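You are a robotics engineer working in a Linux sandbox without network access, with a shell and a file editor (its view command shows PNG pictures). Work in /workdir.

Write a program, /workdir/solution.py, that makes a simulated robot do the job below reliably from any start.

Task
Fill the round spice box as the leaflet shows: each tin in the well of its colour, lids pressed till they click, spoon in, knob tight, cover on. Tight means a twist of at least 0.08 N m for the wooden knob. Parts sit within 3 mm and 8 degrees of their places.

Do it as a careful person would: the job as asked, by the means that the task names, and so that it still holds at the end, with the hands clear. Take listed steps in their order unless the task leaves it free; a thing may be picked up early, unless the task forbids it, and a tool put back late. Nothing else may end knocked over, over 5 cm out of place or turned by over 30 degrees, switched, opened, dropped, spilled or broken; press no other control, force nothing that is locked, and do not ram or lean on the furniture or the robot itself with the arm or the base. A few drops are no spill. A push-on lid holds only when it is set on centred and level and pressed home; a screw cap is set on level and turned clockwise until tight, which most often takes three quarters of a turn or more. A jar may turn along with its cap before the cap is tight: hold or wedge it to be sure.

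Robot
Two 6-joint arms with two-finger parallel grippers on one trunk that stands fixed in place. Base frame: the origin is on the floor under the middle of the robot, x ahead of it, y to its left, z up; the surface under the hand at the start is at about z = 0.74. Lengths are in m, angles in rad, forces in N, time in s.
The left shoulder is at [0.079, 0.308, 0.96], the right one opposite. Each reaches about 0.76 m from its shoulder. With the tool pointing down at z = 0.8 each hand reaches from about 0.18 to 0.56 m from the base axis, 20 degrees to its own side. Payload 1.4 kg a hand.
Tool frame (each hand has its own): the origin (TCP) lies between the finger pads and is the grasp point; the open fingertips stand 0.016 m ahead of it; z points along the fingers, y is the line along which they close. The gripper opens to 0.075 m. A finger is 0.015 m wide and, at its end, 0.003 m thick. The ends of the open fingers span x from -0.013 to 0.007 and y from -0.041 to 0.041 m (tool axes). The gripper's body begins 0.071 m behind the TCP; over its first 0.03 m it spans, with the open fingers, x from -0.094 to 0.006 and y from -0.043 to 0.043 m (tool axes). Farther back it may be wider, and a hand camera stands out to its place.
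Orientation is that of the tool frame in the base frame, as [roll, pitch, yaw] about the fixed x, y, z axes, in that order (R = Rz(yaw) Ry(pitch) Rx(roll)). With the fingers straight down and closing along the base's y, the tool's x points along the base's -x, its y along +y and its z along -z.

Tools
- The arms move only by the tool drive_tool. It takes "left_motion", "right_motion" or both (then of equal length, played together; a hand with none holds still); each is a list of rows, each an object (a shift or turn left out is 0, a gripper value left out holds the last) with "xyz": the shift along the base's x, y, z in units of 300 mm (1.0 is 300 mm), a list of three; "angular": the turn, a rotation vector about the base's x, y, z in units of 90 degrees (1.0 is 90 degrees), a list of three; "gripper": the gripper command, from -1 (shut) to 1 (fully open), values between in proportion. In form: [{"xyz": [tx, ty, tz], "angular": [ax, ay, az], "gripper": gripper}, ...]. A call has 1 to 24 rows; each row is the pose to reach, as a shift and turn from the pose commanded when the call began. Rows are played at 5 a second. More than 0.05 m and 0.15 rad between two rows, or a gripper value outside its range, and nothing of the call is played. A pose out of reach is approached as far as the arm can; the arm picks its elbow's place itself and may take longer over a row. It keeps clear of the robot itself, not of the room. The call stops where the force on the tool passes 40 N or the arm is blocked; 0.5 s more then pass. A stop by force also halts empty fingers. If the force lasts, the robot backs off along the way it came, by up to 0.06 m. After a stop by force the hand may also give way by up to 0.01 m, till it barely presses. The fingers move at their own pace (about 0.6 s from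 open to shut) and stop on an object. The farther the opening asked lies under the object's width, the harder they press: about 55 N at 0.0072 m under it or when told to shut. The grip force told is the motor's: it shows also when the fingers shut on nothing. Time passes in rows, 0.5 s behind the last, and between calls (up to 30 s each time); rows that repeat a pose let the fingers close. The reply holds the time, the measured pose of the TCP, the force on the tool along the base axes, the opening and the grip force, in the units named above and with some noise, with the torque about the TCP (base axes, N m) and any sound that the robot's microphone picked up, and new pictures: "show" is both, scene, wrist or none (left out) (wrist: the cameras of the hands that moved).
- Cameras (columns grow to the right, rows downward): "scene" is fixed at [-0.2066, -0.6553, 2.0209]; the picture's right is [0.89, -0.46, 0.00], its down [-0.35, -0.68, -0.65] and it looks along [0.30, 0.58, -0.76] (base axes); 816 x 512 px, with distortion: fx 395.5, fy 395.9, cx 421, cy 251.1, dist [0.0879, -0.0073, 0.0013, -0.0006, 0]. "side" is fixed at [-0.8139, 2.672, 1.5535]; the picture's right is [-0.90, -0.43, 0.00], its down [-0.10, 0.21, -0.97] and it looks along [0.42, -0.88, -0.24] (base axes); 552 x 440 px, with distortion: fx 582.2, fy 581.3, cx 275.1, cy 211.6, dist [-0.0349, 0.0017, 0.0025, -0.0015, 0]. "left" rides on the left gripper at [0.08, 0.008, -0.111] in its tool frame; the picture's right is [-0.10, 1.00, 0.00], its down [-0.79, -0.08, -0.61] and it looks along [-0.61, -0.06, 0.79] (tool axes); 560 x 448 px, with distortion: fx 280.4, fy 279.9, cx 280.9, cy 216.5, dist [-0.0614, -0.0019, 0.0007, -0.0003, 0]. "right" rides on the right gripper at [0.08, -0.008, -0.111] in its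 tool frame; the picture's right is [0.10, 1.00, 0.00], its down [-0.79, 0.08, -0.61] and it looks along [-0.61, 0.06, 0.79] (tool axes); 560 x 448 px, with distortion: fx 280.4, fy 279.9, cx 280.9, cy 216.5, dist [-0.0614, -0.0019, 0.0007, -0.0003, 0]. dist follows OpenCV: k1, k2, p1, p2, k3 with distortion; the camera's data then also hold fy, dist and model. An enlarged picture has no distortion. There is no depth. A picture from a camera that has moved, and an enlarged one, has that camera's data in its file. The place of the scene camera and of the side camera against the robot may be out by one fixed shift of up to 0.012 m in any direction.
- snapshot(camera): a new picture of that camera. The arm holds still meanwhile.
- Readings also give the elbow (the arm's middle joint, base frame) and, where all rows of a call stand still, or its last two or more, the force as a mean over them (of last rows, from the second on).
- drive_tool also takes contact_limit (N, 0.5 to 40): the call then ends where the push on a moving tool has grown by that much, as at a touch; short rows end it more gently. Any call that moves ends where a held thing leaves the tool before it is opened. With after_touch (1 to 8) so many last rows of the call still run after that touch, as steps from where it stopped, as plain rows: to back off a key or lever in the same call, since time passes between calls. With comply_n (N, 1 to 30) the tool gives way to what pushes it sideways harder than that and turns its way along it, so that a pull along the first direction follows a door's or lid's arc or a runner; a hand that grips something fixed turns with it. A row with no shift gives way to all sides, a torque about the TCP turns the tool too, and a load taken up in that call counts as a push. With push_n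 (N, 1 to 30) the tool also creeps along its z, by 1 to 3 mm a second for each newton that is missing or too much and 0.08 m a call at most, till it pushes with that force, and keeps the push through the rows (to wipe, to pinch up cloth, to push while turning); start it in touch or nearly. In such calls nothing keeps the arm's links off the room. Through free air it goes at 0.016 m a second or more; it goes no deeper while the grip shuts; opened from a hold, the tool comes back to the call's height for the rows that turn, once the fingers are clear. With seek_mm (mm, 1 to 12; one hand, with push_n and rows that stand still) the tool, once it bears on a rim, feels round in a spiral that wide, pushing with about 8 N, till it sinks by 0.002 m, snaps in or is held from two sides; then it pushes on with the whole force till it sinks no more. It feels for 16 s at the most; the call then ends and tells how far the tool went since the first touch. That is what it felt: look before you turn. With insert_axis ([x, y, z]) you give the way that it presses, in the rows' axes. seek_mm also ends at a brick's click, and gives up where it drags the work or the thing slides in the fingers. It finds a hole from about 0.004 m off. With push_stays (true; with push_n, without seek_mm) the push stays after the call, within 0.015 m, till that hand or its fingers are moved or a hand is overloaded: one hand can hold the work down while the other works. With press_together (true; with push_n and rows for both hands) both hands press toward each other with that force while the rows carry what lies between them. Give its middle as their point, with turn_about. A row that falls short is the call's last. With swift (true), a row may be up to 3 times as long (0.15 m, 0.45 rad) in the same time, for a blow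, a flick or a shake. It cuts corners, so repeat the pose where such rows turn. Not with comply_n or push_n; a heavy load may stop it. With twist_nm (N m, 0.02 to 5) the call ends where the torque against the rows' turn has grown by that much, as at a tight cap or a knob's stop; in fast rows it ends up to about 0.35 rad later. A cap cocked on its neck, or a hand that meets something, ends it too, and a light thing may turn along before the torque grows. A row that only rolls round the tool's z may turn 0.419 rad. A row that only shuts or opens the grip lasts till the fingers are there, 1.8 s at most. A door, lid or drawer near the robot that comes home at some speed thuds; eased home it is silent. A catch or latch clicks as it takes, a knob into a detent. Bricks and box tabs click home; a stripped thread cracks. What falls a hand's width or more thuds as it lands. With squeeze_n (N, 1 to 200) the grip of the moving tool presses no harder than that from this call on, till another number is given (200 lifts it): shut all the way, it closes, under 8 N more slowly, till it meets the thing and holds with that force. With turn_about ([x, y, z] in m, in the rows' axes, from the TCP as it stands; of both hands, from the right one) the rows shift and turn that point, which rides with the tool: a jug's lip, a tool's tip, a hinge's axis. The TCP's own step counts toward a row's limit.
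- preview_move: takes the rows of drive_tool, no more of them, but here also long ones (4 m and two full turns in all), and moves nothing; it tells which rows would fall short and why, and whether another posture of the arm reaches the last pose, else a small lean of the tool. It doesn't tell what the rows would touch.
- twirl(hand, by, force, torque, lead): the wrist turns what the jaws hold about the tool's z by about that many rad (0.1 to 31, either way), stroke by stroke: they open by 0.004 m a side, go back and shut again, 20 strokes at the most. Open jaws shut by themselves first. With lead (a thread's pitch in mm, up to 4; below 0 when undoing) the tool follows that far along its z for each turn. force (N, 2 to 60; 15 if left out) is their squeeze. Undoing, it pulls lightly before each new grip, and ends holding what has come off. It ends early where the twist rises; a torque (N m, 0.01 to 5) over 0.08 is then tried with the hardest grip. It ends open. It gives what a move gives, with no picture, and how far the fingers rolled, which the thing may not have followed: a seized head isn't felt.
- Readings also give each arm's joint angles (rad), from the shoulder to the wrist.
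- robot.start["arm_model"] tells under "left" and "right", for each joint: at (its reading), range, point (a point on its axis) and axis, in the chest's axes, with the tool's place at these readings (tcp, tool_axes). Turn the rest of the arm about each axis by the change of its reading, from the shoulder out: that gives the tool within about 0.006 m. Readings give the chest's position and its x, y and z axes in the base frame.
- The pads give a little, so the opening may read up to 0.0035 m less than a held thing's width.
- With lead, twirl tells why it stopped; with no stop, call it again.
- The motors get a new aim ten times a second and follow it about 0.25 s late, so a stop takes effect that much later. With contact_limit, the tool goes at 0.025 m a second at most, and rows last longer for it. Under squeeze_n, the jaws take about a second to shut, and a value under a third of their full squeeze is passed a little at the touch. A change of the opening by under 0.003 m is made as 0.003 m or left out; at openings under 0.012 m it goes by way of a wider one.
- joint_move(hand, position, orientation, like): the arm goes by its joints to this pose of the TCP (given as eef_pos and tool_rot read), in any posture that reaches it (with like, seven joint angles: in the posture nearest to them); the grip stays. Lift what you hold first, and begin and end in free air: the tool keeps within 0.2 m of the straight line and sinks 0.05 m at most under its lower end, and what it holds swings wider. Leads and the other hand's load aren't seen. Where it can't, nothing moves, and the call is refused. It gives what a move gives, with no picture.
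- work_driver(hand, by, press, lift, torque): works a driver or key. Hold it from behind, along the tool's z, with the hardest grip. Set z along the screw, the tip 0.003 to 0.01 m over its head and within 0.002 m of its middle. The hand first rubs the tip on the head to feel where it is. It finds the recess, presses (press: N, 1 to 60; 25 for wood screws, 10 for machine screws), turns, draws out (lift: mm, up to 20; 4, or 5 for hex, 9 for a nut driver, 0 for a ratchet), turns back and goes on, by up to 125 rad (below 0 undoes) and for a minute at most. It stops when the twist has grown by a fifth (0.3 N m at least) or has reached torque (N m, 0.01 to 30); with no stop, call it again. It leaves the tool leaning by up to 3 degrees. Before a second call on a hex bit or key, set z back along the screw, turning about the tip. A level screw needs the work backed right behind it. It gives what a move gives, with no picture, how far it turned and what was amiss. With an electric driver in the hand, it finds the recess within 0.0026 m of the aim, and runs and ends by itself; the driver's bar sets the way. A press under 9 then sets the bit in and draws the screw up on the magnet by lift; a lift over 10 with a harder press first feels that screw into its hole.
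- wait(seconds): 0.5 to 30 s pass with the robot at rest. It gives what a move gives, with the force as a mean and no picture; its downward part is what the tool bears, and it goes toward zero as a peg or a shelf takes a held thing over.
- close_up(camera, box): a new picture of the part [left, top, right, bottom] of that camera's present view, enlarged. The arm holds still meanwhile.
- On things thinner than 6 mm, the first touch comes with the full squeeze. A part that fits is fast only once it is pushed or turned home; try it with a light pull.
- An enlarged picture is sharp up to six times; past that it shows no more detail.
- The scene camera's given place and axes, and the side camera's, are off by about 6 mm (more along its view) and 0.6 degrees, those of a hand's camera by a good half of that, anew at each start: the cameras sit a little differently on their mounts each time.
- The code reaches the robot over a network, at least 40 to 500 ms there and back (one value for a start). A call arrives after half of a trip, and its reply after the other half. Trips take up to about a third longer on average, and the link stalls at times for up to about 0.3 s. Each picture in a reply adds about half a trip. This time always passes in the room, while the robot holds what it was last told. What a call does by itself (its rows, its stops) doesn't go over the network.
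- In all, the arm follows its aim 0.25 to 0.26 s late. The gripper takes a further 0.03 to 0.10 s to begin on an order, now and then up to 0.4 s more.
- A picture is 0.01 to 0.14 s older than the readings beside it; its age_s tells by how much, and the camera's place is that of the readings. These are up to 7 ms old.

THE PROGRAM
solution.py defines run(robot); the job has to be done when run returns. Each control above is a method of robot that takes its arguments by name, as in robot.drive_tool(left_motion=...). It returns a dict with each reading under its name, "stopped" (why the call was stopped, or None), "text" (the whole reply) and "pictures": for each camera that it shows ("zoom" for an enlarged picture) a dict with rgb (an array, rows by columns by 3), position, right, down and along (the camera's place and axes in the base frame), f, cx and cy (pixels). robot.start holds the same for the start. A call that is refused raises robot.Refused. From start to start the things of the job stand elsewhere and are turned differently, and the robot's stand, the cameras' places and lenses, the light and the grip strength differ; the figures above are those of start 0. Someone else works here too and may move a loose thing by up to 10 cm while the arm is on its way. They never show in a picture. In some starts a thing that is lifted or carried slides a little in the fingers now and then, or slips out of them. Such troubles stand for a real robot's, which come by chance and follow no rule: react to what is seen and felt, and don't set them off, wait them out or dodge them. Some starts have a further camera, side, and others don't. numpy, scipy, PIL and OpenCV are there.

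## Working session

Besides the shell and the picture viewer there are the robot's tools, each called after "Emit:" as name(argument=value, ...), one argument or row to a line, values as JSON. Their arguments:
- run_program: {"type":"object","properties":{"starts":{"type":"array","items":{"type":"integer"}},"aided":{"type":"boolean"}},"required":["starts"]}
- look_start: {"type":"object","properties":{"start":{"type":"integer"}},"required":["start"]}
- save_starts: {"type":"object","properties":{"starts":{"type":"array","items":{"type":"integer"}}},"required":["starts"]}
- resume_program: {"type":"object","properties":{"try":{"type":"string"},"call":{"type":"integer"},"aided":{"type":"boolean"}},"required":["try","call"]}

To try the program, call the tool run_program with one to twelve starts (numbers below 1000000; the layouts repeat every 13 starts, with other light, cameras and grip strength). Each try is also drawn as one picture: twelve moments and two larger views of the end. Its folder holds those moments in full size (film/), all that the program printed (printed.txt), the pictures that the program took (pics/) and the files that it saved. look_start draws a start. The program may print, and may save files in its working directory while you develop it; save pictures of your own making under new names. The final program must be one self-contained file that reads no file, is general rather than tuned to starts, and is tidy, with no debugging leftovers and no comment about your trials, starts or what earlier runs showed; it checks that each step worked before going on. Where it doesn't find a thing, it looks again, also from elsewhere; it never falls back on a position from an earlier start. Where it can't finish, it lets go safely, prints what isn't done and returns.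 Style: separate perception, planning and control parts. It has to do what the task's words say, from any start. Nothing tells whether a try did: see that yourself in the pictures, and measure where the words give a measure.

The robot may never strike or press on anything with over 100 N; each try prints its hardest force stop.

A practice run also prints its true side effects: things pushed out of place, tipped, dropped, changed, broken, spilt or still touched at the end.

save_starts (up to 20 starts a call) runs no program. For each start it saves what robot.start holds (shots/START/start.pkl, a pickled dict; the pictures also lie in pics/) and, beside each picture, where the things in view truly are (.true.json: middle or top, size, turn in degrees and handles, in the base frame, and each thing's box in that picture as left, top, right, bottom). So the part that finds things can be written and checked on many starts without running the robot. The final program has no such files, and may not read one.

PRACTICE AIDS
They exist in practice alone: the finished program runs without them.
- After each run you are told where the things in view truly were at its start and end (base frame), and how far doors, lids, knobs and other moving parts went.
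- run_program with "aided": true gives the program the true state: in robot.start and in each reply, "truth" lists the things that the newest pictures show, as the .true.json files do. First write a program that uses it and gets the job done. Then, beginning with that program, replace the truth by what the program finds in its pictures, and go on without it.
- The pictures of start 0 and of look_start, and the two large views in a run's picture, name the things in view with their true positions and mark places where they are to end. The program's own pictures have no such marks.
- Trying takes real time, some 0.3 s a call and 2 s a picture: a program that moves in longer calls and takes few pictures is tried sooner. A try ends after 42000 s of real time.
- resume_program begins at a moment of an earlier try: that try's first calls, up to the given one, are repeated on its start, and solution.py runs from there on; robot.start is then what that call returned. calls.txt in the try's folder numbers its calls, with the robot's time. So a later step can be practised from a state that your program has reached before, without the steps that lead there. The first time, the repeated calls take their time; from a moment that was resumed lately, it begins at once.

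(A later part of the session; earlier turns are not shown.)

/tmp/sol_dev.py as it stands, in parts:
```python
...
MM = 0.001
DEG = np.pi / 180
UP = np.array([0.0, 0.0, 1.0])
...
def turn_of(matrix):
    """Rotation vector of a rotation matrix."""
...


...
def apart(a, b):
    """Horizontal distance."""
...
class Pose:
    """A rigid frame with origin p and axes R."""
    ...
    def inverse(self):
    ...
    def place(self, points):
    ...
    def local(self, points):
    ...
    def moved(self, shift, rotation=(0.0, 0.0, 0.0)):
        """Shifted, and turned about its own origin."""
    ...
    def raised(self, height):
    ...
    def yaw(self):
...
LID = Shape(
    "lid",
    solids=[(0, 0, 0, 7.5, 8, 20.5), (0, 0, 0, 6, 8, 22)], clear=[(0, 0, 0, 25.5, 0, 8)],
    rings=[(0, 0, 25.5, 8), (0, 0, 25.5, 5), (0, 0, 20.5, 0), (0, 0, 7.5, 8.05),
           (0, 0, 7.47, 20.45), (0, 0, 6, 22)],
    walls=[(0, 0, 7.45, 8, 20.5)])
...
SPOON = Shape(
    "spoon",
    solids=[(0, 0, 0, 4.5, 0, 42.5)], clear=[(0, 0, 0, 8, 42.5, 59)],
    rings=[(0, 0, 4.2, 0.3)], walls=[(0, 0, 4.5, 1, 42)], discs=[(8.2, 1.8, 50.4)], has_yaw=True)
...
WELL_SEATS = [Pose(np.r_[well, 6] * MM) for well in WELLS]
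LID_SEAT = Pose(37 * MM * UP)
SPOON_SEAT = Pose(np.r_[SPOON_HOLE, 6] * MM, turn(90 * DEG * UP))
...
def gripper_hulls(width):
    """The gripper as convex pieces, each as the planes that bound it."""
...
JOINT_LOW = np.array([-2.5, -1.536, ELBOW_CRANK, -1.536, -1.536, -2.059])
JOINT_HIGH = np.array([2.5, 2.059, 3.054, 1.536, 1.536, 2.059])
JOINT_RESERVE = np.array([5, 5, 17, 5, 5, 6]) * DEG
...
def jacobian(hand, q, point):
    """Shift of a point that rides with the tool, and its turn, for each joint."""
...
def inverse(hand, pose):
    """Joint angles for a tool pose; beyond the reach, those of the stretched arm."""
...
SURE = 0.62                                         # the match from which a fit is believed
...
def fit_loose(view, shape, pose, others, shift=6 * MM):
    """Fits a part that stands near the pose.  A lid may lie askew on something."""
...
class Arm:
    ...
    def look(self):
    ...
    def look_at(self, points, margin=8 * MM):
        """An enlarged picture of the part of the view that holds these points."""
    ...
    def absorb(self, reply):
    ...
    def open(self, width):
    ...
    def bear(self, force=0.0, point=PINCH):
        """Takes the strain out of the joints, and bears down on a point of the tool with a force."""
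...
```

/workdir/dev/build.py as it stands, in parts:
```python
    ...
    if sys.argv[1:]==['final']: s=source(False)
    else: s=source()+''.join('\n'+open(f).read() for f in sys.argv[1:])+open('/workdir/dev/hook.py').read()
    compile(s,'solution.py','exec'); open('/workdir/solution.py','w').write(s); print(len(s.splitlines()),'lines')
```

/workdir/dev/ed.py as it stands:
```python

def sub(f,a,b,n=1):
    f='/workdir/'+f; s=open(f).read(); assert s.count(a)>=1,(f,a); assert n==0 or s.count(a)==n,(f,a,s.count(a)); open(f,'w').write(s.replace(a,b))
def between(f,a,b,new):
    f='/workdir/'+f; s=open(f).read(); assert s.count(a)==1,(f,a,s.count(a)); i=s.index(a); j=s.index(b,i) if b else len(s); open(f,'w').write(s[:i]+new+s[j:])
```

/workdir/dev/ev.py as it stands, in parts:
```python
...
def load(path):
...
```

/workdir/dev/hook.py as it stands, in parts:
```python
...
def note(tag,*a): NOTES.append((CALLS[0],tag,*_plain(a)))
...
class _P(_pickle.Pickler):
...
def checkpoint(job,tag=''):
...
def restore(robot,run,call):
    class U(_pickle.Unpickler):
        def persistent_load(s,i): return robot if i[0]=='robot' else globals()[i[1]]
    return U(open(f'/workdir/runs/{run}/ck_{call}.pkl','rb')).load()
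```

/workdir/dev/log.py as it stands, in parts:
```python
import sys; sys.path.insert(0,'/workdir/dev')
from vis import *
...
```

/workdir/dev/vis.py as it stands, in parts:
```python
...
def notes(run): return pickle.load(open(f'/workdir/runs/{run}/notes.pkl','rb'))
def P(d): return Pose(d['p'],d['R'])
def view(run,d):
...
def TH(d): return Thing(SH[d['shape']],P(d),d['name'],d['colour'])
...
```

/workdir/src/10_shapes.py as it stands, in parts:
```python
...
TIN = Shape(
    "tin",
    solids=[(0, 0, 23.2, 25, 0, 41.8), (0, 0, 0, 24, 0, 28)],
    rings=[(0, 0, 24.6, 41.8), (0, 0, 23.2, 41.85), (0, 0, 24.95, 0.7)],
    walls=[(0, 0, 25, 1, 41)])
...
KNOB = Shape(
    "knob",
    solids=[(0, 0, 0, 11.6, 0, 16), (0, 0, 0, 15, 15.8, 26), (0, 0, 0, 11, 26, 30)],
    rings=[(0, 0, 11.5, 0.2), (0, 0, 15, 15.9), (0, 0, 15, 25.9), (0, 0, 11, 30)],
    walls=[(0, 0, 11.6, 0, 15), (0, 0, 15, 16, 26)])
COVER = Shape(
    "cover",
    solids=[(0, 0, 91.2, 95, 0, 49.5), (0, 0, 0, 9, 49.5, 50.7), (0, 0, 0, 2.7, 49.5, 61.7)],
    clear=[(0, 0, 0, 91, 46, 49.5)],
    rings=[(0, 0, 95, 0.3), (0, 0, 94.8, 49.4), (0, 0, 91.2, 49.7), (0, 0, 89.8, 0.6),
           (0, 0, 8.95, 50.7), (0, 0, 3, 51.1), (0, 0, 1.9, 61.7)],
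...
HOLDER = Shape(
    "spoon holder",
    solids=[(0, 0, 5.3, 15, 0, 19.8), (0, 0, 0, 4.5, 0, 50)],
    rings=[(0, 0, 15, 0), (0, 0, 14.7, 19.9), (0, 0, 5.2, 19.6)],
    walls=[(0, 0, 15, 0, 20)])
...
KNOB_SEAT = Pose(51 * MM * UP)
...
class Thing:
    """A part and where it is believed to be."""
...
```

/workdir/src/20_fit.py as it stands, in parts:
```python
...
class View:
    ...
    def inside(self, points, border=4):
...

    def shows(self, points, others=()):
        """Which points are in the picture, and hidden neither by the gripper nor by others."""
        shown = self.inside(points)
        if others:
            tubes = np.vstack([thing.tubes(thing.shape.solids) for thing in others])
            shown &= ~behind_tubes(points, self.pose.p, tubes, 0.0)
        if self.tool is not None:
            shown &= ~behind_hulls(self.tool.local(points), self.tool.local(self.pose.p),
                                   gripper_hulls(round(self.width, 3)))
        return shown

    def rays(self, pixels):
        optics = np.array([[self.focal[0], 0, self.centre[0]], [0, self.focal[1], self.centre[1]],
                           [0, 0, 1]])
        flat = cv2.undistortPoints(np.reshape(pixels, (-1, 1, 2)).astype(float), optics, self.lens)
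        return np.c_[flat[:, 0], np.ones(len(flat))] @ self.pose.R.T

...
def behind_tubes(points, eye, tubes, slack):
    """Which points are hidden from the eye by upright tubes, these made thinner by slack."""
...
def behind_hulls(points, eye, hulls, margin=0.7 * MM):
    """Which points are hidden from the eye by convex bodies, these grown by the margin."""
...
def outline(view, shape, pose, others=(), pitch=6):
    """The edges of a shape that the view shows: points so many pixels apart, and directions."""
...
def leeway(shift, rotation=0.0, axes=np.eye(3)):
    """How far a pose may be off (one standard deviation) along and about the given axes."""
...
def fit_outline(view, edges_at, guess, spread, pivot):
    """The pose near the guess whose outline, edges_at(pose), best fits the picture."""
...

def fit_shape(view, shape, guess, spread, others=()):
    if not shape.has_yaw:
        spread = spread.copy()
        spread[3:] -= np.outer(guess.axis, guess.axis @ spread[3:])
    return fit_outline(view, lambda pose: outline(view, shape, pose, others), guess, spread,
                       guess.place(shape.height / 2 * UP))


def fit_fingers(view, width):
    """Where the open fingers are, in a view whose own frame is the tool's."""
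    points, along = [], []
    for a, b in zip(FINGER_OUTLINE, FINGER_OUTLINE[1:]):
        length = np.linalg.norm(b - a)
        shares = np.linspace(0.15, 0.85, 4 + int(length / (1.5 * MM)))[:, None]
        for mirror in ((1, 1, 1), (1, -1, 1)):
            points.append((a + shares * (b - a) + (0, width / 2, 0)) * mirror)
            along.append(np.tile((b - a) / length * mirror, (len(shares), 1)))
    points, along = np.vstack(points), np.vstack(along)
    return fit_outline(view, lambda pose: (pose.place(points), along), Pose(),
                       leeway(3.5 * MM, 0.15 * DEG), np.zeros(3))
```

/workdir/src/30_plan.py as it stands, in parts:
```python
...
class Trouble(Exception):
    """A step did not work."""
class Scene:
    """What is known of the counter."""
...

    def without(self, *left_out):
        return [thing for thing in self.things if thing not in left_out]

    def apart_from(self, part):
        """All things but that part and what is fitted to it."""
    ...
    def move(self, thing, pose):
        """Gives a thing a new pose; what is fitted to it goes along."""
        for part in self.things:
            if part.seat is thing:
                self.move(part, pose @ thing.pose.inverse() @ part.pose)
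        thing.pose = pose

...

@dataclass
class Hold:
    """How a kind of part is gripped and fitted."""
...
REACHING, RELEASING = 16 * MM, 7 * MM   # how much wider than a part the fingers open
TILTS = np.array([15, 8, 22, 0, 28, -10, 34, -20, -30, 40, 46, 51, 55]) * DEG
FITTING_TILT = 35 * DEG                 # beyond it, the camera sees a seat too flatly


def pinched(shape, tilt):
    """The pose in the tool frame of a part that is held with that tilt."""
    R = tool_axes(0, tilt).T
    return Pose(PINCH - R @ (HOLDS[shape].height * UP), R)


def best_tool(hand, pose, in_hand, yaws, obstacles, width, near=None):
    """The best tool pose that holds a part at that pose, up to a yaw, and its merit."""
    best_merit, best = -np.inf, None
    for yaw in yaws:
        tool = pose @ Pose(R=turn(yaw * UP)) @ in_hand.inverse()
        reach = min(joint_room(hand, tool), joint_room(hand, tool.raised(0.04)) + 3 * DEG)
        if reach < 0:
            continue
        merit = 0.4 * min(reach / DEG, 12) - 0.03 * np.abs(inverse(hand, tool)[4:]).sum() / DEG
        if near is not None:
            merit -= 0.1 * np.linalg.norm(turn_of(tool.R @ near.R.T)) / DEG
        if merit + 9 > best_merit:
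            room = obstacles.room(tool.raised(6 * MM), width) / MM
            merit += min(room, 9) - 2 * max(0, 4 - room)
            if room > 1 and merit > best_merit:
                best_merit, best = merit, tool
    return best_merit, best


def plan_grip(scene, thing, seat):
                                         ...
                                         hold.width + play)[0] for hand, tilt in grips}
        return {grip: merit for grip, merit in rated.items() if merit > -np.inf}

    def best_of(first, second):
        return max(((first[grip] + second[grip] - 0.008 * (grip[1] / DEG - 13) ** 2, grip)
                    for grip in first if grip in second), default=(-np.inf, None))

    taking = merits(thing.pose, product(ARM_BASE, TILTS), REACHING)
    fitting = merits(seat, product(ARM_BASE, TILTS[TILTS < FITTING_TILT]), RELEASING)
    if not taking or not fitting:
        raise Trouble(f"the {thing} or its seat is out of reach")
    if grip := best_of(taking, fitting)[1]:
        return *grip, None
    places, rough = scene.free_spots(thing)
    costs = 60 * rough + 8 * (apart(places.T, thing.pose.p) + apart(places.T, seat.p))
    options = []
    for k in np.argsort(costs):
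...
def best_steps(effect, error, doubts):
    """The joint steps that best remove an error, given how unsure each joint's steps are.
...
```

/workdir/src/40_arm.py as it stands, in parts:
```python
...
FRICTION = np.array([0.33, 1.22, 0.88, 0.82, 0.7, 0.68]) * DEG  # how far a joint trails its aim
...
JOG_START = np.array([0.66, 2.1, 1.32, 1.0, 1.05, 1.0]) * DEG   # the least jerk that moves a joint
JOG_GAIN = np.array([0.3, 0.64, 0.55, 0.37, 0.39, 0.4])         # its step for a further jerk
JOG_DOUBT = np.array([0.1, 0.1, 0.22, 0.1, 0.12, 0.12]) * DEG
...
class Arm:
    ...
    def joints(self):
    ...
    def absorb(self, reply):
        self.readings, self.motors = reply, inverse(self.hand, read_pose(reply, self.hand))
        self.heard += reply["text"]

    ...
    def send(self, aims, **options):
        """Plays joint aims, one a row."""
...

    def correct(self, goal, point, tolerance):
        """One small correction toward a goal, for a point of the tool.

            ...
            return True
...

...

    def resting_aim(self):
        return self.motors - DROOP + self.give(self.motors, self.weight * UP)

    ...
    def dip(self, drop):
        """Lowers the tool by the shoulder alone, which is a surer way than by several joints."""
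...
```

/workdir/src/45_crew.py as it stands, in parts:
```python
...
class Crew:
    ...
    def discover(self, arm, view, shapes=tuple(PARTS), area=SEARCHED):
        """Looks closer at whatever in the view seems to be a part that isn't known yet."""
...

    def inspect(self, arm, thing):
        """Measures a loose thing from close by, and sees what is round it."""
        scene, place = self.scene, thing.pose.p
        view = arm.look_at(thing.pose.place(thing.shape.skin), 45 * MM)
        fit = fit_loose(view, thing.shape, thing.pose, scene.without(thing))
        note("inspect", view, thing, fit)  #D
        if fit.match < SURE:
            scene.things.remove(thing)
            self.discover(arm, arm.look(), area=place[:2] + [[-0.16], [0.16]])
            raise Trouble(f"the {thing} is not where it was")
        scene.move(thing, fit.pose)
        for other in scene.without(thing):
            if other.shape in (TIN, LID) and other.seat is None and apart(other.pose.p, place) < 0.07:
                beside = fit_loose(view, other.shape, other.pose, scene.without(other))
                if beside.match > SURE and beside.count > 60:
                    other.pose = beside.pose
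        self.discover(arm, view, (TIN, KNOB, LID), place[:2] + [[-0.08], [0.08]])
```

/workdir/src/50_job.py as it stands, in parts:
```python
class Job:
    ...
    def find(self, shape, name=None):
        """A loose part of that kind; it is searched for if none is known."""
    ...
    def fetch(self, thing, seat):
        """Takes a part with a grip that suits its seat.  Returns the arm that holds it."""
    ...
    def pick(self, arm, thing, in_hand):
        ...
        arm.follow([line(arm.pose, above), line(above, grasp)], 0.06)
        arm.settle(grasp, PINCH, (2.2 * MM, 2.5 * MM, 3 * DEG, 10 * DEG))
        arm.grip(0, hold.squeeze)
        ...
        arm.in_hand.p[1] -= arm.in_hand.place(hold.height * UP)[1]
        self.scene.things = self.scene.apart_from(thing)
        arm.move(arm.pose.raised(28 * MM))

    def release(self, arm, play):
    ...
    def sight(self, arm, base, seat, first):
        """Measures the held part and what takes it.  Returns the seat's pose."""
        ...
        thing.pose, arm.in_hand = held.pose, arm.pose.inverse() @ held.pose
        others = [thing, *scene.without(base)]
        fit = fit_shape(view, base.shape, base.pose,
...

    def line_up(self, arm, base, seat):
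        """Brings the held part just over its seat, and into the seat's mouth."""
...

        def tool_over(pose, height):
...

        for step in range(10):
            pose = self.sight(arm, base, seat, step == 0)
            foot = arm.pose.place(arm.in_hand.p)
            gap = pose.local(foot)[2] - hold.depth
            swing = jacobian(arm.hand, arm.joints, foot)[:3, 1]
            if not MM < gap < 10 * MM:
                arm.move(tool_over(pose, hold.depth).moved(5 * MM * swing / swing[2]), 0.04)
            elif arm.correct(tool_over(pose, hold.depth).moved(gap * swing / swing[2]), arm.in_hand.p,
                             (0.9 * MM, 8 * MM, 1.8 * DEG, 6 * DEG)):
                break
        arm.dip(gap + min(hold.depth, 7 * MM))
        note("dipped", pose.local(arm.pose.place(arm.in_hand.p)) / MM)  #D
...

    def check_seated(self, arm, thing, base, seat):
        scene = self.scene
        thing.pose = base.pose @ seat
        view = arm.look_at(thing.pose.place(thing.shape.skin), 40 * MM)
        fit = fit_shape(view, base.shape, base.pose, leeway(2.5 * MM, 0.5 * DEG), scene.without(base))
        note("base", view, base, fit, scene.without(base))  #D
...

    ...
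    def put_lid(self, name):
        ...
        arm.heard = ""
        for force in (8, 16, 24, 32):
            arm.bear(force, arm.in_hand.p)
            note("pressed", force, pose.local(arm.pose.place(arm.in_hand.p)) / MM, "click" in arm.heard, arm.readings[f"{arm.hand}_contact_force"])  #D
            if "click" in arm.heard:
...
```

```bash
cd /workdir && python - <<'E'
import sys; sys.path.insert(0,'/workdir/dev')
from ed import *
f='src/20_fit.py'
between(f,'    def shows(self','    def rays','''    def shows(self, points, others=()):
        """Which points are in the picture, and hidden neither by the gripper nor by others."""
        shown = self.inside(points)
        if others and shown.any():
            tubes = np.vstack([thing.tubes(thing.shape.solids) for thing in others])
            shown[shown] = ~behind_tubes(points[shown], self.pose.p, tubes, 0.0)
        if self.tool is not None and shown.any():
            shown[shown] = ~behind_hulls(self.tool.local(points[shown]), self.tool.local(self.pose.p),
                                         gripper_hulls(round(self.width, 3)))
        return shown

''')
sub(f,'def fit_fingers(','''def fit_assembly(view, base, parts, spread, others=()):
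    """Fits a base as one body with the parts that are fitted to it."""
    members = [base, *parts]
    pieces = [outline(view, thing.shape, thing.pose, [*others, *(set(members) - {thing})])
              for thing in members]
    points, along = (np.vstack(piece) for piece in zip(*pieces))
    points, along = base.pose.local(points), along @ base.pose.R
    if not base.shape.has_yaw:
        spread = without_spin(spread, base.pose.axis)
    return fit_outline(view, lambda pose: (pose.place(points), along @ pose.R.T), base.pose, spread,
                       base.pose.place(base.shape.height * UP))


def fit_fingers(''')
sub(f,'''def fit_shape(view, shape, guess, spread, others=()):
    if not shape.has_yaw:
        spread = spread.copy()
        spread[3:] -= np.outer(guess.axis, guess.axis @ spread[3:])
''','''def without_spin(spread, axis):
    return np.vstack([spread[:3], spread[3:] - np.outer(axis, axis @ spread[3:])])


def fit_shape(view, shape, guess, spread, others=()):
    if not shape.has_yaw:
        spread = without_spin(spread, guess.axis)
''')
f='src/40_arm.py'
between(f,'    def correct(self','    def resting_aim','''    def correct(self, goal, point, tolerance, dipping=False):
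        """One small correction toward a goal, for a point of the tool.  Tells whether none was needed.

        tolerance: in place, in lean and in yaw.  If dipping, a dip is to do the rest of the way."""
        pose, weights = self.pose, 1 / np.array(tolerance)[[0, 0, 0, 1, 1, 2]]
        error = np.r_[goal.place(point) - pose.place(point), turn_of(goal.R @ pose.R.T)]
        effect = jacobian(self.hand, self.joints, pose.place(point))
        if dipping:
            swing = effect[:, 1] / effect[2, 1]
            error, effect = error - swing * error[2], effect - np.outer(swing, effect[2])
        note("correct", self.hand, error / np.repeat([MM, DEG], 3))  #D
        free = np.minimum(self.motors - JOINT_LOW, JOINT_HIGH - self.motors) > JOINT_RESERVE / 2
        step = best_steps(weights[:, None] * effect, weights * error, np.where(free, JOG_DOUBT, np.inf))
        if np.linalg.norm(weights * error) < 1 or not step.any():
            return True
        self.jog(step * min(1, 1.5 * DEG / np.abs(step[:5]).max(initial=1e-6)))
        return False

    def settle(self, goal, point, tolerance, rounds=4):
        for _ in range(rounds):
            if self.correct(goal, point, tolerance):
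                break

    def jog(self, step):
        """Small steps of the joints.  A steady pull would make them jump, so each gets a jerk."""
        ways = np.sign(step)
        side = (ways > 0).astype(int), np.arange(6)
        before, rest = self.motors, self.aim - self.ways * FRICTION
        jerk = ways * self.jerks[side] + step / JOG_GAIN
        self.send([rest, rest + jerk, rest + step, rest + step], swift=True)
        short = ways * (before + step - self.motors)
        note("jog", self.hand, step / DEG, (self.motors - before) / DEG, jerk / DEG)  #D
        self.jerks[side] += np.clip(0.4 * short / JOG_GAIN, -0.4 * DEG, 0.3 * DEG)
        self.ways = np.zeros(6)

''')
sub(f,'JOG_GAIN = np.array([0.3, 0.64, 0.55, 0.37, 0.39, 0.4]) ','JOG_GAIN = np.array([0.3, 0.64, 0.55, 0.45, 0.47, 0.5]) ')
sub(f,'self.heard += reply["text"]','self.heard += str(reply.get("heard", ""))')
f='src/30_plan.py'
sub(f,'''        merit = 0.4 * min(reach / DEG, 12) - 0.03 * np.abs(inverse(hand, tool)[4:]).sum() / DEG
''','''        joints = inverse(hand, tool) / DEG
        merit = 0.4 * min(reach / DEG, 12) + 0.07 * min(joints[2] - 58, 0) - 0.03 * sum(abs(joints[4:]))
''')
sub(f,'''    def without(self''','''    def fitted(self, base):
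        return [thing for thing in self.things if thing.seat is base]

    def without(self''')
sub(f,'''        for part in self.things:
            if part.seat is thing:
                self.move(part, pose @ thing.pose.inverse() @ part.pose)
''','''        for part in self.fitted(thing):
            part.pose = pose @ thing.pose.inverse() @ part.pose
''')
f='src/50_job.py'
sub(f,'(2.2 * MM, 2.5 * MM, 3 * DEG, 10 * DEG)','(2.5 * MM, 3 * DEG, 10 * DEG)')
between(f,'        others = [thing, *scene.without(base)]','    def line_up','''        self.measure(view, base, 4 * MM if first else 1.5 * MM, [thing])
        return base.pose @ seat

    def measure(self, view, base, shift, hiding=()):
        scene = self.scene
        others = [*hiding, *scene.apart_from(base)]
        for spread in leeway(shift, shift / 0.25), leeway(0.7 * MM, 0.3 * DEG):
            fit = fit_assembly(view, base, scene.fitted(base), spread, others)
            note("base", view, base, fit, others, scene.fitted(base))  #D
            if fit.match < 0.4:
                raise Trouble(f"the {base} is not seen under the hand")
            scene.move(base, fit.pose)

''')
between(f,'        for step in range(10):','        arm.dip(','''        for step in range(10):
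            pose = self.sight(arm, base, seat, step == 0)
            foot = arm.pose.place(arm.in_hand.p)
            gap = pose.local(foot)[2] - hold.depth
            tolerance = np.array([0.85 * MM, 2 * DEG, 6 * DEG]) * (1 + 0.08 * step)
            if not MM < gap < 12 * MM:
                swing = jacobian(arm.hand, arm.joints, foot)[:3, 1]
                arm.move(tool_over(pose, hold.depth).moved(5 * MM * swing / swing[2]), 0.04)
            elif arm.correct(tool_over(pose, hold.depth), arm.in_hand.p, tolerance, dipping=True):
                break
''')
between(f,'        fit = fit_shape(view, base.shape, base.pose, leeway(2.5','        thing.pose = base.pose @ seat\n        part','''        thing.seat = None
        self.measure(view, base, 2.5 * MM)
''')
sub(f,'"click" in arm.heard','"snap" in arm.heard',0)
sub(f,'(8, 16, 24, 32)','(10, 16, 21, 26, 31)')
E
cat >> src/50_job.py <<'E'

    def put_spoon(self):
        box = self.scene.box
        spoon = self.find(SPOON)
        arm = self.fetch(spoon, box.pose @ SPOON_SEAT)
        tool, pose = self.line_up(arm, box, SPOON_SEAT)
        arm.move(tool.raised(-1 * MM), 0.04, free=False)
        note("lowered", pose.local(arm.pose.place(arm.in_hand.p)) / MM)  #D
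        self.release(arm, RELEASING)
        self.check_seated(arm, spoon, box, SPOON_SEAT)
E
cat > /tmp/t.py <<'E'
import sys,time; sys.path.insert(0,'/workdir/dev')
from vis import *
run='014_start0'
for n in notes(run):
    if n[1]=='base' and n[0]>285:
        v=view(run,n[2]); O=[TH(o) for o in n[5]]; box=TH(n[3]); 
        parts=[t for t,o in zip(O,n[5]) if o['seated']]; others=[t for t in O if t not in parts]
        sc=Scene(); sc.things=[box]+parts
        for t in parts:
            t.seat=box
            k=np.argmin([apart((box.pose@s).p,t.pose.p) for s in WELL_SEATS]); t.pose=box.pose@WELL_SEATS[k]@(LID_SEAT if t.shape is LID else Pose())
        t0=time.time()
        for sp in leeway(4*MM,DEG),leeway(.7*MM,.3*DEG):
            f=fit_assembly(v,box,parts,sp,others); sc.move(box,f.pose)
        c=np.r_[0,0,.048]
        print(n[0],'%.2f %d'%(f.match,f.count),'old %.2f'%n[4]['match'],(f.pose.place(c)-P(n[4]).place(c))/MM,turn_of(f.pose.R)/DEG,'%.1fs'%(time.time()-t0))
E
python /tmp/t.py
```

```text
286 0.70 982 old 0.82 [-0.3   0.53  0.17] [-0.37  0.12  0.21] 0.2s
294 0.59 1234 old 0.68 [ 0.12  0.5  -0.12] [-0.59 -0.15 -0.14] 0.3s
296 0.60 1146 old 0.74 [ 0.21  0.36 -0.24] [-0.71 -0.16 -0.26] 0.3s
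298 0.62 1112 old 0.71 [ 0.23  0.28 -0.34] [-0.79 -0.12 -0.21] 0.3s
300 0.60 1107 old 0.74 [ 0.21  0.3  -0.08] [-0.93 -0.21 -0.24] 0.3s
302 0.61 1111 old 0.74 [ 0.2   0.43 -0.13] [-0.79 -0.26 -0.37] 0.2s
304 0.60 1142 old 0.69 [ 0.21  0.39 -0.16] [-0.82 -0.19 -0.32] 0.3s
306 0.60 1149 old 0.69 [ 0.2   0.38 -0.22] [-0.69 -0.11 -0.2 ] 0.3s
308 0.61 1152 old 0.69 [ 0.16  0.44 -0.18] [-0.76 -0.15 -0.13] 0.3s
317 0.59 1337 old 0.77 [-0.04  0.5   0.2 ] [-1.06 -0.18 -0.3 ] 0.3s
325 0.62 1194 old 0.58 [-0.99  1.1  -0.59] [ 0.01 -0.04  0.8 ] 0.2s
327 0.56 1116 old 0.77 [-0.21  0.59  0.62] [-0.65  0.35  0.12] 0.3s
329 0.56 1135 old 0.76 [-0.12  0.58  1.01] [-0.47  0.55  0.04] 0.2s
331 0.56 1134 old 0.76 [-0.11  0.62  1.13] [-0.48  0.53 -0.1 ] 0.2s
333 0.55 1133 old 0.77 [-0.02  0.54  1.12] [-0.43  0.51  0.07] 0.2s
335 0.57 1139 old 0.78 [-0.08  0.61  1.08] [-0.63  0.42  0.25] 0.2s
337 0.56 1138 old 0.77 [-0.07  0.61  1.18] [-0.53  0.57 -0.05] 0.2s
339 0.54 1139 old 0.74 [-0.13  0.72  1.31] [-0.52  0.69 -0.19] 0.2s
341 0.55 1161 old 0.74 [-0.11  0.57  1.  ] [-0.62  0.49  0.15] 0.2s
343 0.56 1110 old 0.81 [-0.07  0.7   1.17] [-0.61  0.59 -0.06] 0.2s
353 0.67 1215 old 0.76 [ 0.53 -0.18 -0.  ] [-0.23  0.02 -0.86] 0.2s
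362 0.73 1337 old 0.37 [-1.33  1.61 -9.76] [-0.53 -0.2  -0.5 ] 0.3s
```

```bash
cd /workdir && python - <<'E'
import json,glob
for k in range(13):
    d={}
    for f in glob.glob(f'/workdir/shots/{k}/pics/*.true.json'):
        for t in json.load(open(f))['things']: d[t['name']]=t
    print(k,*[f"{n.split()[-1]} {d[n]['centre']} {d[n]['yaw']:.0f} |" for n in d if any(w in n for w in ('box','spoon','knob'))])
E
python dev/mont.py 3 v/a.png runs/003_start0/pics/0{13,17,22,26,30,34,38,44,47}_zoom.png
```

```text
0 box [0.454, -0.008, 0.755] -90 | spoon [0.439, -0.38, 0.777] -90 | cover [0.479, -0.245, 0.779] -90 |
1 box [0.391, -0.058, 0.755] -95 | spoon [0.389, -0.43, 0.777] -90 | cover [0.429, -0.295, 0.779] -90 |
2 box [0.531, -0.094, 0.755] -113 | spoon [0.539, -0.48, 0.777] -90 | cover [0.579, -0.345, 0.779] -90 |
3 box [0.448, -0.088, 0.755] -97 | spoon [0.443, -0.528, 0.777] -89 | cover [0.481, -0.393, 0.779] -89 |
4 box [0.435, 0.022, 0.755] -87 | spoon [0.432, -0.364, 0.777] -91 | cover [0.474, -0.229, 0.779] -91 |
5 box [0.465, 0.037, 0.755] -113 | spoon [0.429, -0.36, 0.777] -86 | cover [0.46, -0.223, 0.779] -86 |
6 box [0.449, -0.032, 0.755] -87 | spoon [0.424, -0.494, 0.777] -87 | cover [0.456, -0.357, 0.779] -87 |
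7 box [0.519, 0.055, 0.755] -81 | spoon [0.479, -0.368, 0.777] -89 | cover [0.517, -0.232, 0.779] -89 |
8 box [0.499, 0.009, 0.755] -88 | spoon [0.49, -0.374, 0.777] -91 | cover [0.532, -0.239, 0.779] -91 |
9 box [0.482, 0.093, 0.755] -93 | spoon [0.489, -0.33, 0.777] -90 | cover [0.483, -0.156, 0.779] 170 |
10 box [0.419, -0.042, 0.755] -84 | spoon [0.372, -0.497, 0.777] -92 | cover [0.418, -0.364, 0.779] -92 |
11 box [0.457, -0.053, 0.755] -81 | spoon [0.414, -0.43, 0.777] -94 | cover [0.463, -0.298, 0.779] -94 |
12 box [0.415, -0.099, 0.755] -84 | spoon [0.388, -0.461, 0.777] -90 | cover [0.427, -0.326, 0.779] -90 |
```

View /workdir/v/a.png

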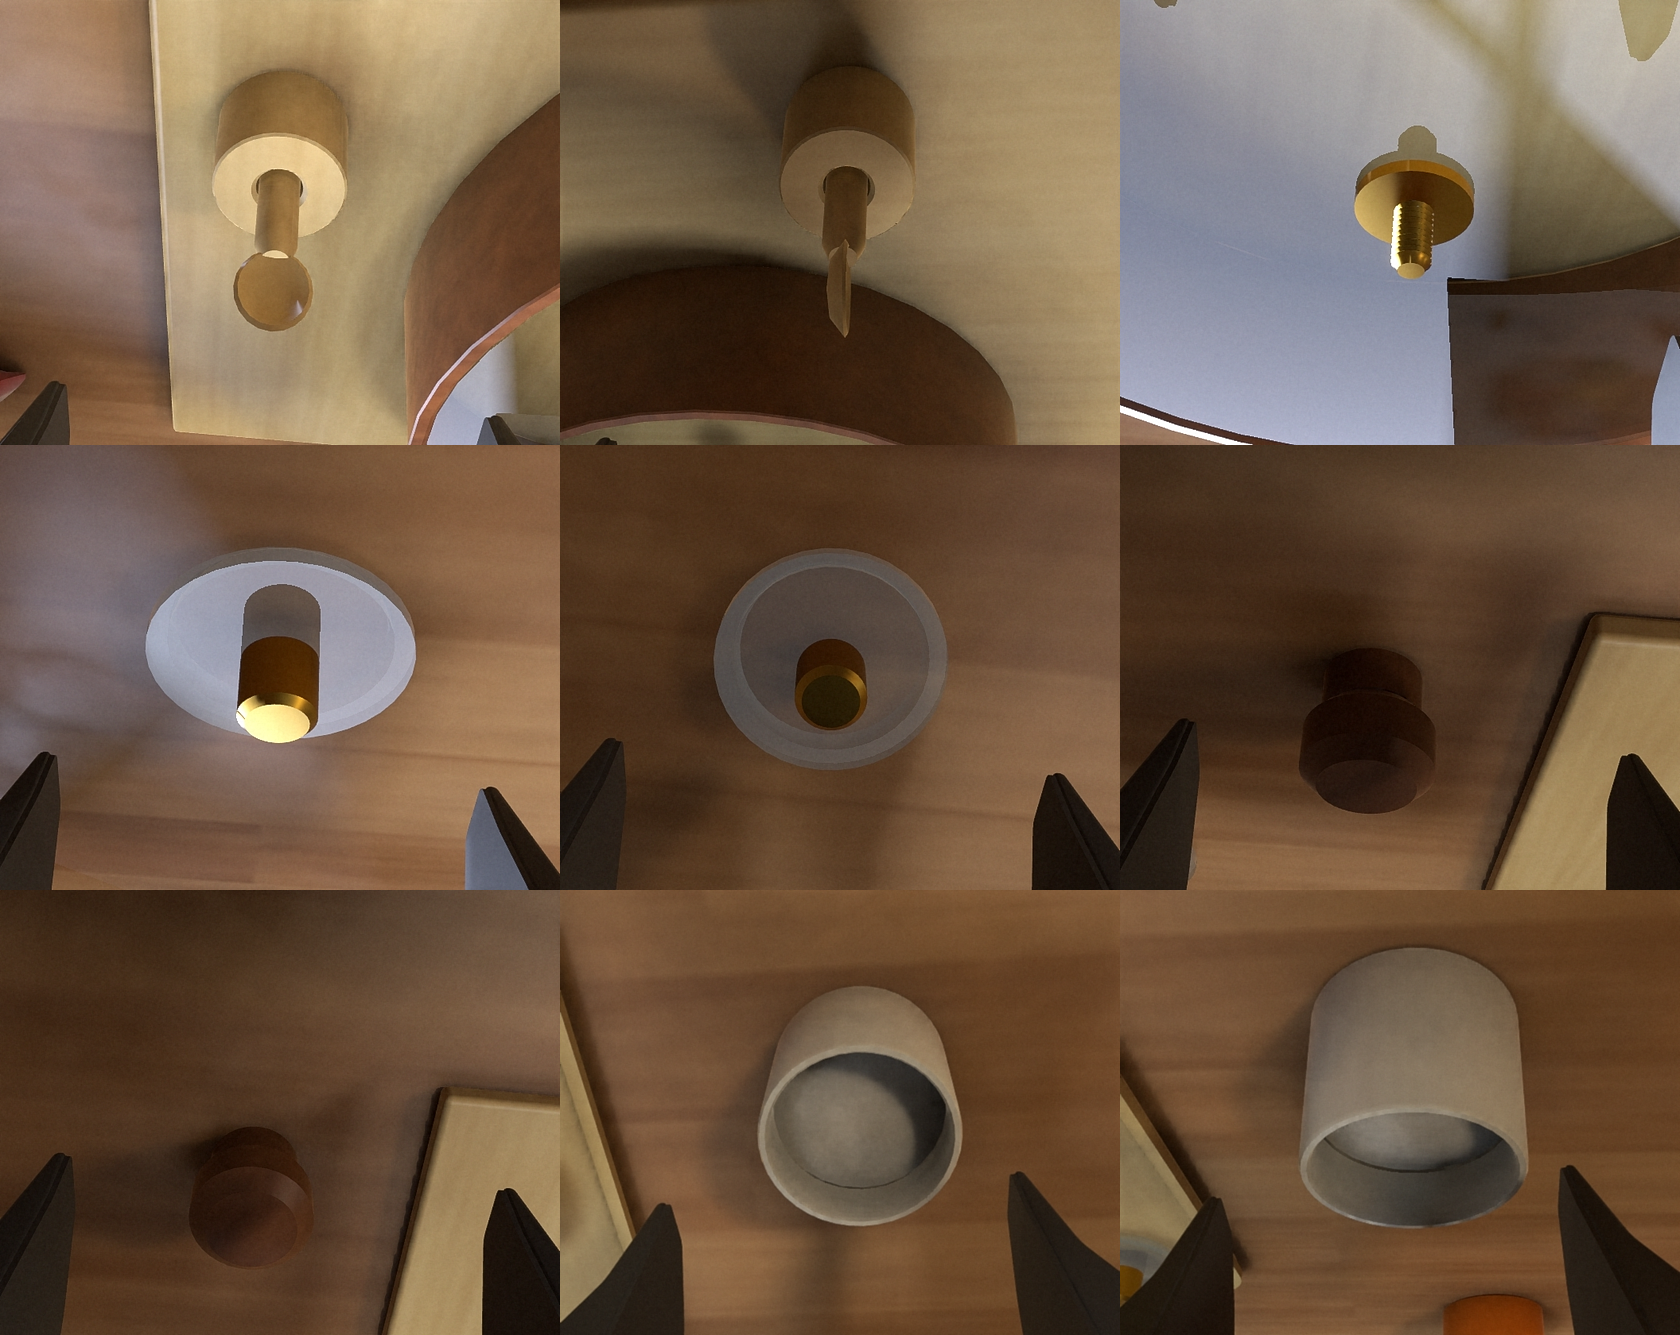

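```bash
cd /workdir && python - <<'E'
import sys; sys.path.insert(0,'/workdir/dev')
from ed import *
f='src/45_crew.py'
between(f,'    def inspect(self','        for other in scene.without(thing):','''    def inspect(self, arm, thing):
        """Measures a thing from close by, first by what it stands in, and sees what is round it."""
        scene, place, base = self.scene, thing.pose.p, thing.seat or thing
        view = arm.look_at(thing.pose.place(thing.shape.skin), 45 * MM)
        fit = fit_loose(view, base.shape, base.pose, scene.apart_from(base))
        note("inspect", view, base, fit)  #D
        if fit.match < SURE:
            scene.things = scene.apart_from(base)
            self.discover(arm, arm.look(), area=place[:2] + [[-0.16], [0.16]])
            raise Trouble(f"the {base} is not where it was")
        scene.move(base, fit.pose)
        if thing is not base:
            fit = fit_shape(view, thing.shape, thing.pose,
                            leeway(0.6 * MM, np.array([1.5, 1.5, 8]) * DEG), scene.without(thing))
            note("inspect", view, thing, fit)  #D
            thing.pose = fit.pose
''')
sub('src/10_shapes.py','(0, 0, 5.3, 15, 0, 19.8), (0, 0, 0, 4.5, 0, 50)],','(0, 0, 5.3, 15, 0, 19.8), (0, 0, 0, 4, 0, 42)],')
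f='src/30_plan.py'
between(f,'@dataclass\nclass Hold','def pinched','''TILTS = np.array([15, 8, 22, 0, 28, -10, 34, -20, -30, 40, 46, 51, 55]) * DEG
REACHING, RELEASING = 16 * MM, 7 * MM   # how much wider than a part the fingers open


@dataclass
class Hold:
    """How a kind of part is gripped and fitted."""
    height: float       # of the pinch over the part's foot
    width: float        # across the pinch
    squeeze: float
    weight: float
    depth: float        # how far the part goes into its seat
    yaws: tuple = tuple(np.arange(0, 360, 10) * DEG)    # turns about its axis to grip it at
    tilts: tuple = tuple(TILTS[TILTS < 35 * DEG])       # tilts to fit it at


HOLDS = {TIN: Hold(34 * MM, 50 * MM, 35, 0.6, 24 * MM),
         LID: Hold(17.5 * MM, 15 * MM, 200, 0.2, 5 * MM),
         SPOON: Hold(53 * MM, 16 * MM, 25, 0.0, 24 * MM, yaws=(90 * DEG, 270 * DEG)),
         KNOB: Hold(21 * MM, 30 * MM, 200, 0.1, 11 * MM, tilts=(0.0,)),
         COVER: Hold(72 * MM, 30 * MM, 200, 3.0, 8 * MM)}


''')
sub(f,'TILTS[TILTS < FITTING_TILT]','hold.tilts')
f='src/50_job.py'
sub(f,'''        spoon = self.find(SPOON)
''','''        holder = self.find(HOLDER)
        spoon = Thing(SPOON, Pose(holder.pose.p, SPOON_SEAT.R), seat=holder)
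        self.scene.things.append(spoon)
''')
sub(f,'''        self.scene.things = self.scene.apart_from(thing)
''','''        self.scene.things, thing.seat = self.scene.apart_from(thing), None
''')
sub('dev/hook.py',"    return U(open(f'/workdir/runs/{run}/ck_{call}.pkl','rb')).load()","    job=U(open(f'/workdir/runs/{run}/ck_{call}.pkl','rb')).load(); return job")
E
cat > dev/x_knob.py <<'E'
def brief(r):
    print([l for l in r['text'].split('\n') if not l.startswith(('left','chest','right_elbow'))])
def experiment(robot):
    job=restore(robot,'014_start0',87)
    job.put_spoon()
    cover=job.find(COVER); knob=job.find(KNOB)
    arm=job.fetch(knob,cover.pose@KNOB_SEAT)
    tool,pose=job.line_up(arm,cover,KNOB_SEAT)
    arm.bear(5,arm.in_hand.p)
    job.sight(arm,cover,KNOB_SEAT,False); print('knob at',cover.pose.local(knob.pose.p)/MM)
    checkpoint(job,'on stud')
    for k in range(6):
        r=robot.twirl(hand=arm.hand,by=9.0,force=20,torque=0.12,lead=1.0); brief(r); arm.absorb(r)
        v=arm.look(); 
        f=fit_shape(v,COVER,cover.pose,leeway(4*MM,DEG),[knob]); cover.pose=f.pose
        g=fit_shape(v,KNOB,Pose(cover.pose.place((0,0,cover.pose.local(knob.pose.p)[2])),cover.pose.R),leeway(np.array([1,1,2])*MM,2*DEG)); knob.pose=g.pose
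        print('cover %.2f'%f.match,cover.pose.p/MM,'knob %.2f'%g.match,cover.pose.local(knob.pose.p)/MM)
E
python dev/build.py dev/x_knob.py
```

```text
1715 lines
```

Emit:
resume_program(
  try="014_start0",
  call=87,
)

```text
start 0: the program ran to its end; ended at 433 s after 57 calls; force stops 0; side effects: spice knob is still touched; picture: runs/015_start0/film.png
truly, at the start (base frame, m): round spice box middle [0.454, -0.008, 0.755], turned -90.0 degrees; turmeric tin middle [0.458, 0.417, 0.765], turned -90.0 degrees; chili tin middle [0.293, 0.616, 0.761], turned -34.0 degrees; salt tin middle [0.438, 0.545, 0.761], turned 90.0 degrees; mint tin middle [0.264, -0.064, 0.761], turned -48.0 degrees; cumin tin middle [0.636, 0.578, 0.761], turned 43.0 degrees; mustard tin middle [0.458, 0.335, 0.765], turned -90.0 degrees; coriander tin middle [0.63, 0.299, 0.761], turned 61.0 degrees; spice spoon middle [0.439, -0.38, 0.777], turned -90.0 degrees; glazed box cover middle [0.479, -0.245, 0.779], turned -90.0 degrees; clear lid middle [0.557, 0.422, 0.755], turned -6.0 degrees; clear lid middle [0.381, 0.143, 0.751], turned 83.0 degrees; clear lid middle [0.381, 0.252, 0.755], turned 54.0 degrees; clear lid middle [0.539, 0.273, 0.755], turned 6.0 degrees; clear lid middle [0.286, 0.241, 0.755], turned -2.0 degrees; clear lid middle [0.37, -0.532, 0.751], turned 69.0 degrees
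truly, at the end (base frame, m): round spice box middle [0.454, -0.008, 0.755], turned -90.0 degrees; turmeric tin middle [0.458, 0.417, 0.765], turned -90.0 degrees; chili tin middle [0.293, 0.616, 0.761], turned -34.0 degrees; salt tin middle [0.438, 0.545, 0.761], turned 90.0 degrees; mint tin middle [0.264, -0.064, 0.761], turned -48.0 degrees; cumin tin middle [0.636, 0.578, 0.761], turned 43.0 degrees; mustard tin middle [0.458, 0.335, 0.765], turned -90.0 degrees; coriander tin middle [0.63, 0.299, 0.761], turned 61.0 degrees; glazed box cover middle [0.499, -0.249, 0.779], turned -92.0 degrees; clear lid middle [0.557, 0.422, 0.755], turned -6.0 degrees; clear lid middle [0.381, 0.143, 0.751], turned 83.0 degrees; clear lid middle [0.381, 0.252, 0.755], turned 54.0 degrees; clear lid middle [0.539, 0.273, 0.755], turned 6.0 degrees; clear lid middle [0.286, 0.241, 0.755], turned -2.0 degrees; clear lid middle [0.37, -0.532, 0.751], turned 69.0 degrees; clear lid middle [0.327, -0.32, 0.759], turned -87.0 degrees
5, 0.0, 1.595, 0.895, 1.548, 2.042]', 'fingers rolled: 1.431', 'strokes: 4']
cover 0.76 [ 486.88 -247.29  746.52] knob 0.71 [-0.07 -0.4  56.75]
['time_s: 325.4', 'right_eef_pos: [0.4915, -0.2421, 0.8142]', 'right_tool_rot: [-3.112, -0.011, 1.129]', 'right_contact_force: [7.2, 0.6, 1.1]', 'right_moment: [-0.02, 0.1, 0.07]', 'right_gripper_width: 0.0277', 'right_gripper_force: 15.9', 'right_joint angles: [0.035, 0.702, 0.0, 1.55, 0.911, 1.548, 2.046]', 'fingers rolled: 0.052', 'strokes: 3', 'stopped: the arm has no room for the strokes']
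cover 0.82 [ 487.91 -247.45  747.1 ] knob 0.90 [-0.27 -0.6  56.42]
['time_s: 349.5', 'right_eef_pos: [0.4924, -0.2408, 0.8143]', 'right_tool_rot: [-3.098, -0.014, 1.131]', 'right_contact_force: [6.2, 0.4, 0.6]', 'right_moment: [-0.07, 0.02, 0.1]', 'right_gripper_width: 0.0281', 'right_gripper_force: 15.9', 'right_joint angles: [0.033, 0.714, 0.0, 1.531, 0.93, 1.538, 2.044]', 'fingers rolled: 0.052', 'strokes: 3', 'stopped: the arm has no room for the strokes']
cover 0.84 [ 488.34 -247.41  746.98] knob 0.91 [-0.34 -0.62 56.29]
['time_s: 378.8', 'right_eef_pos: [0.4973, -0.2356, 0.8152]', 'right_tool_rot: [-3.081, -0.03, 1.131]', 'right_contact_force: [3.7, -0.3, 1.0]', 'right_moment: [-0.1, -0.01, 0.04]', 'right_gripper_width: 0.0277', 'right_gripper_force: 16.6', 'right_joint angles: [0.037, 0.74, 0.0, 1.485, 0.956, 1.517, 2.046]', 'fingers rolled: 0.052', 'strokes: 3', 'stopped: the arm has no room for the strokes']
cover 0.83 [ 490.49 -248.32  747.26] knob 0.86 [-0.45 -0.79 56.01]
['time_s: 405.8', 'right_eef_pos: [0.5039, -0.2279, 0.8161]', 'right_tool_rot: [-3.075, -0.065, 1.26]', 'right_contact_force: [6.6, 0.0, -0.3]', 'right_moment: [-0.05, -0.05, 0.07]', 'right_gripper_width: 0.0277', 'right_gripper_force: 16.4', 'right_joint angles: [0.038, 0.785, 0.0, 1.405, 0.99, 1.489, 1.916]', 'fingers rolled: 0.052', 'strokes: 3', 'stopped: the arm has no room for the strokes']
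cover 0.85 [ 495.75 -250.79  747.72] knob 0.87 [-0.27 -0.77 56.2 ]
['time_s: 432.6', 'right_eef_pos: [0.5073, -0.2302, 0.8162]', 'right_tool_rot: [-3.07, -0.061, 1.129]', 'right_contact_force: [1.0, 0.0, 0.2]', 'right_moment: [-0.06, -0.03, 0.08]', 'right_gripper_width: 0.0277', 'right_gripper_force: 16.7', 'right_joint angles: [0.037, 0.773, 0.0, 1.426, 0.977, 1.485, 2.044]', 'fingers rolled: 0.052', 'strokes: 3', 'stopped: the arm has no room for the strokes']
cover 0.84 [ 496.48 -251.88  746.97] knob 0.82 [-0.48 -0.79 56.08]
calls 57 real s 429 cpu 7
```

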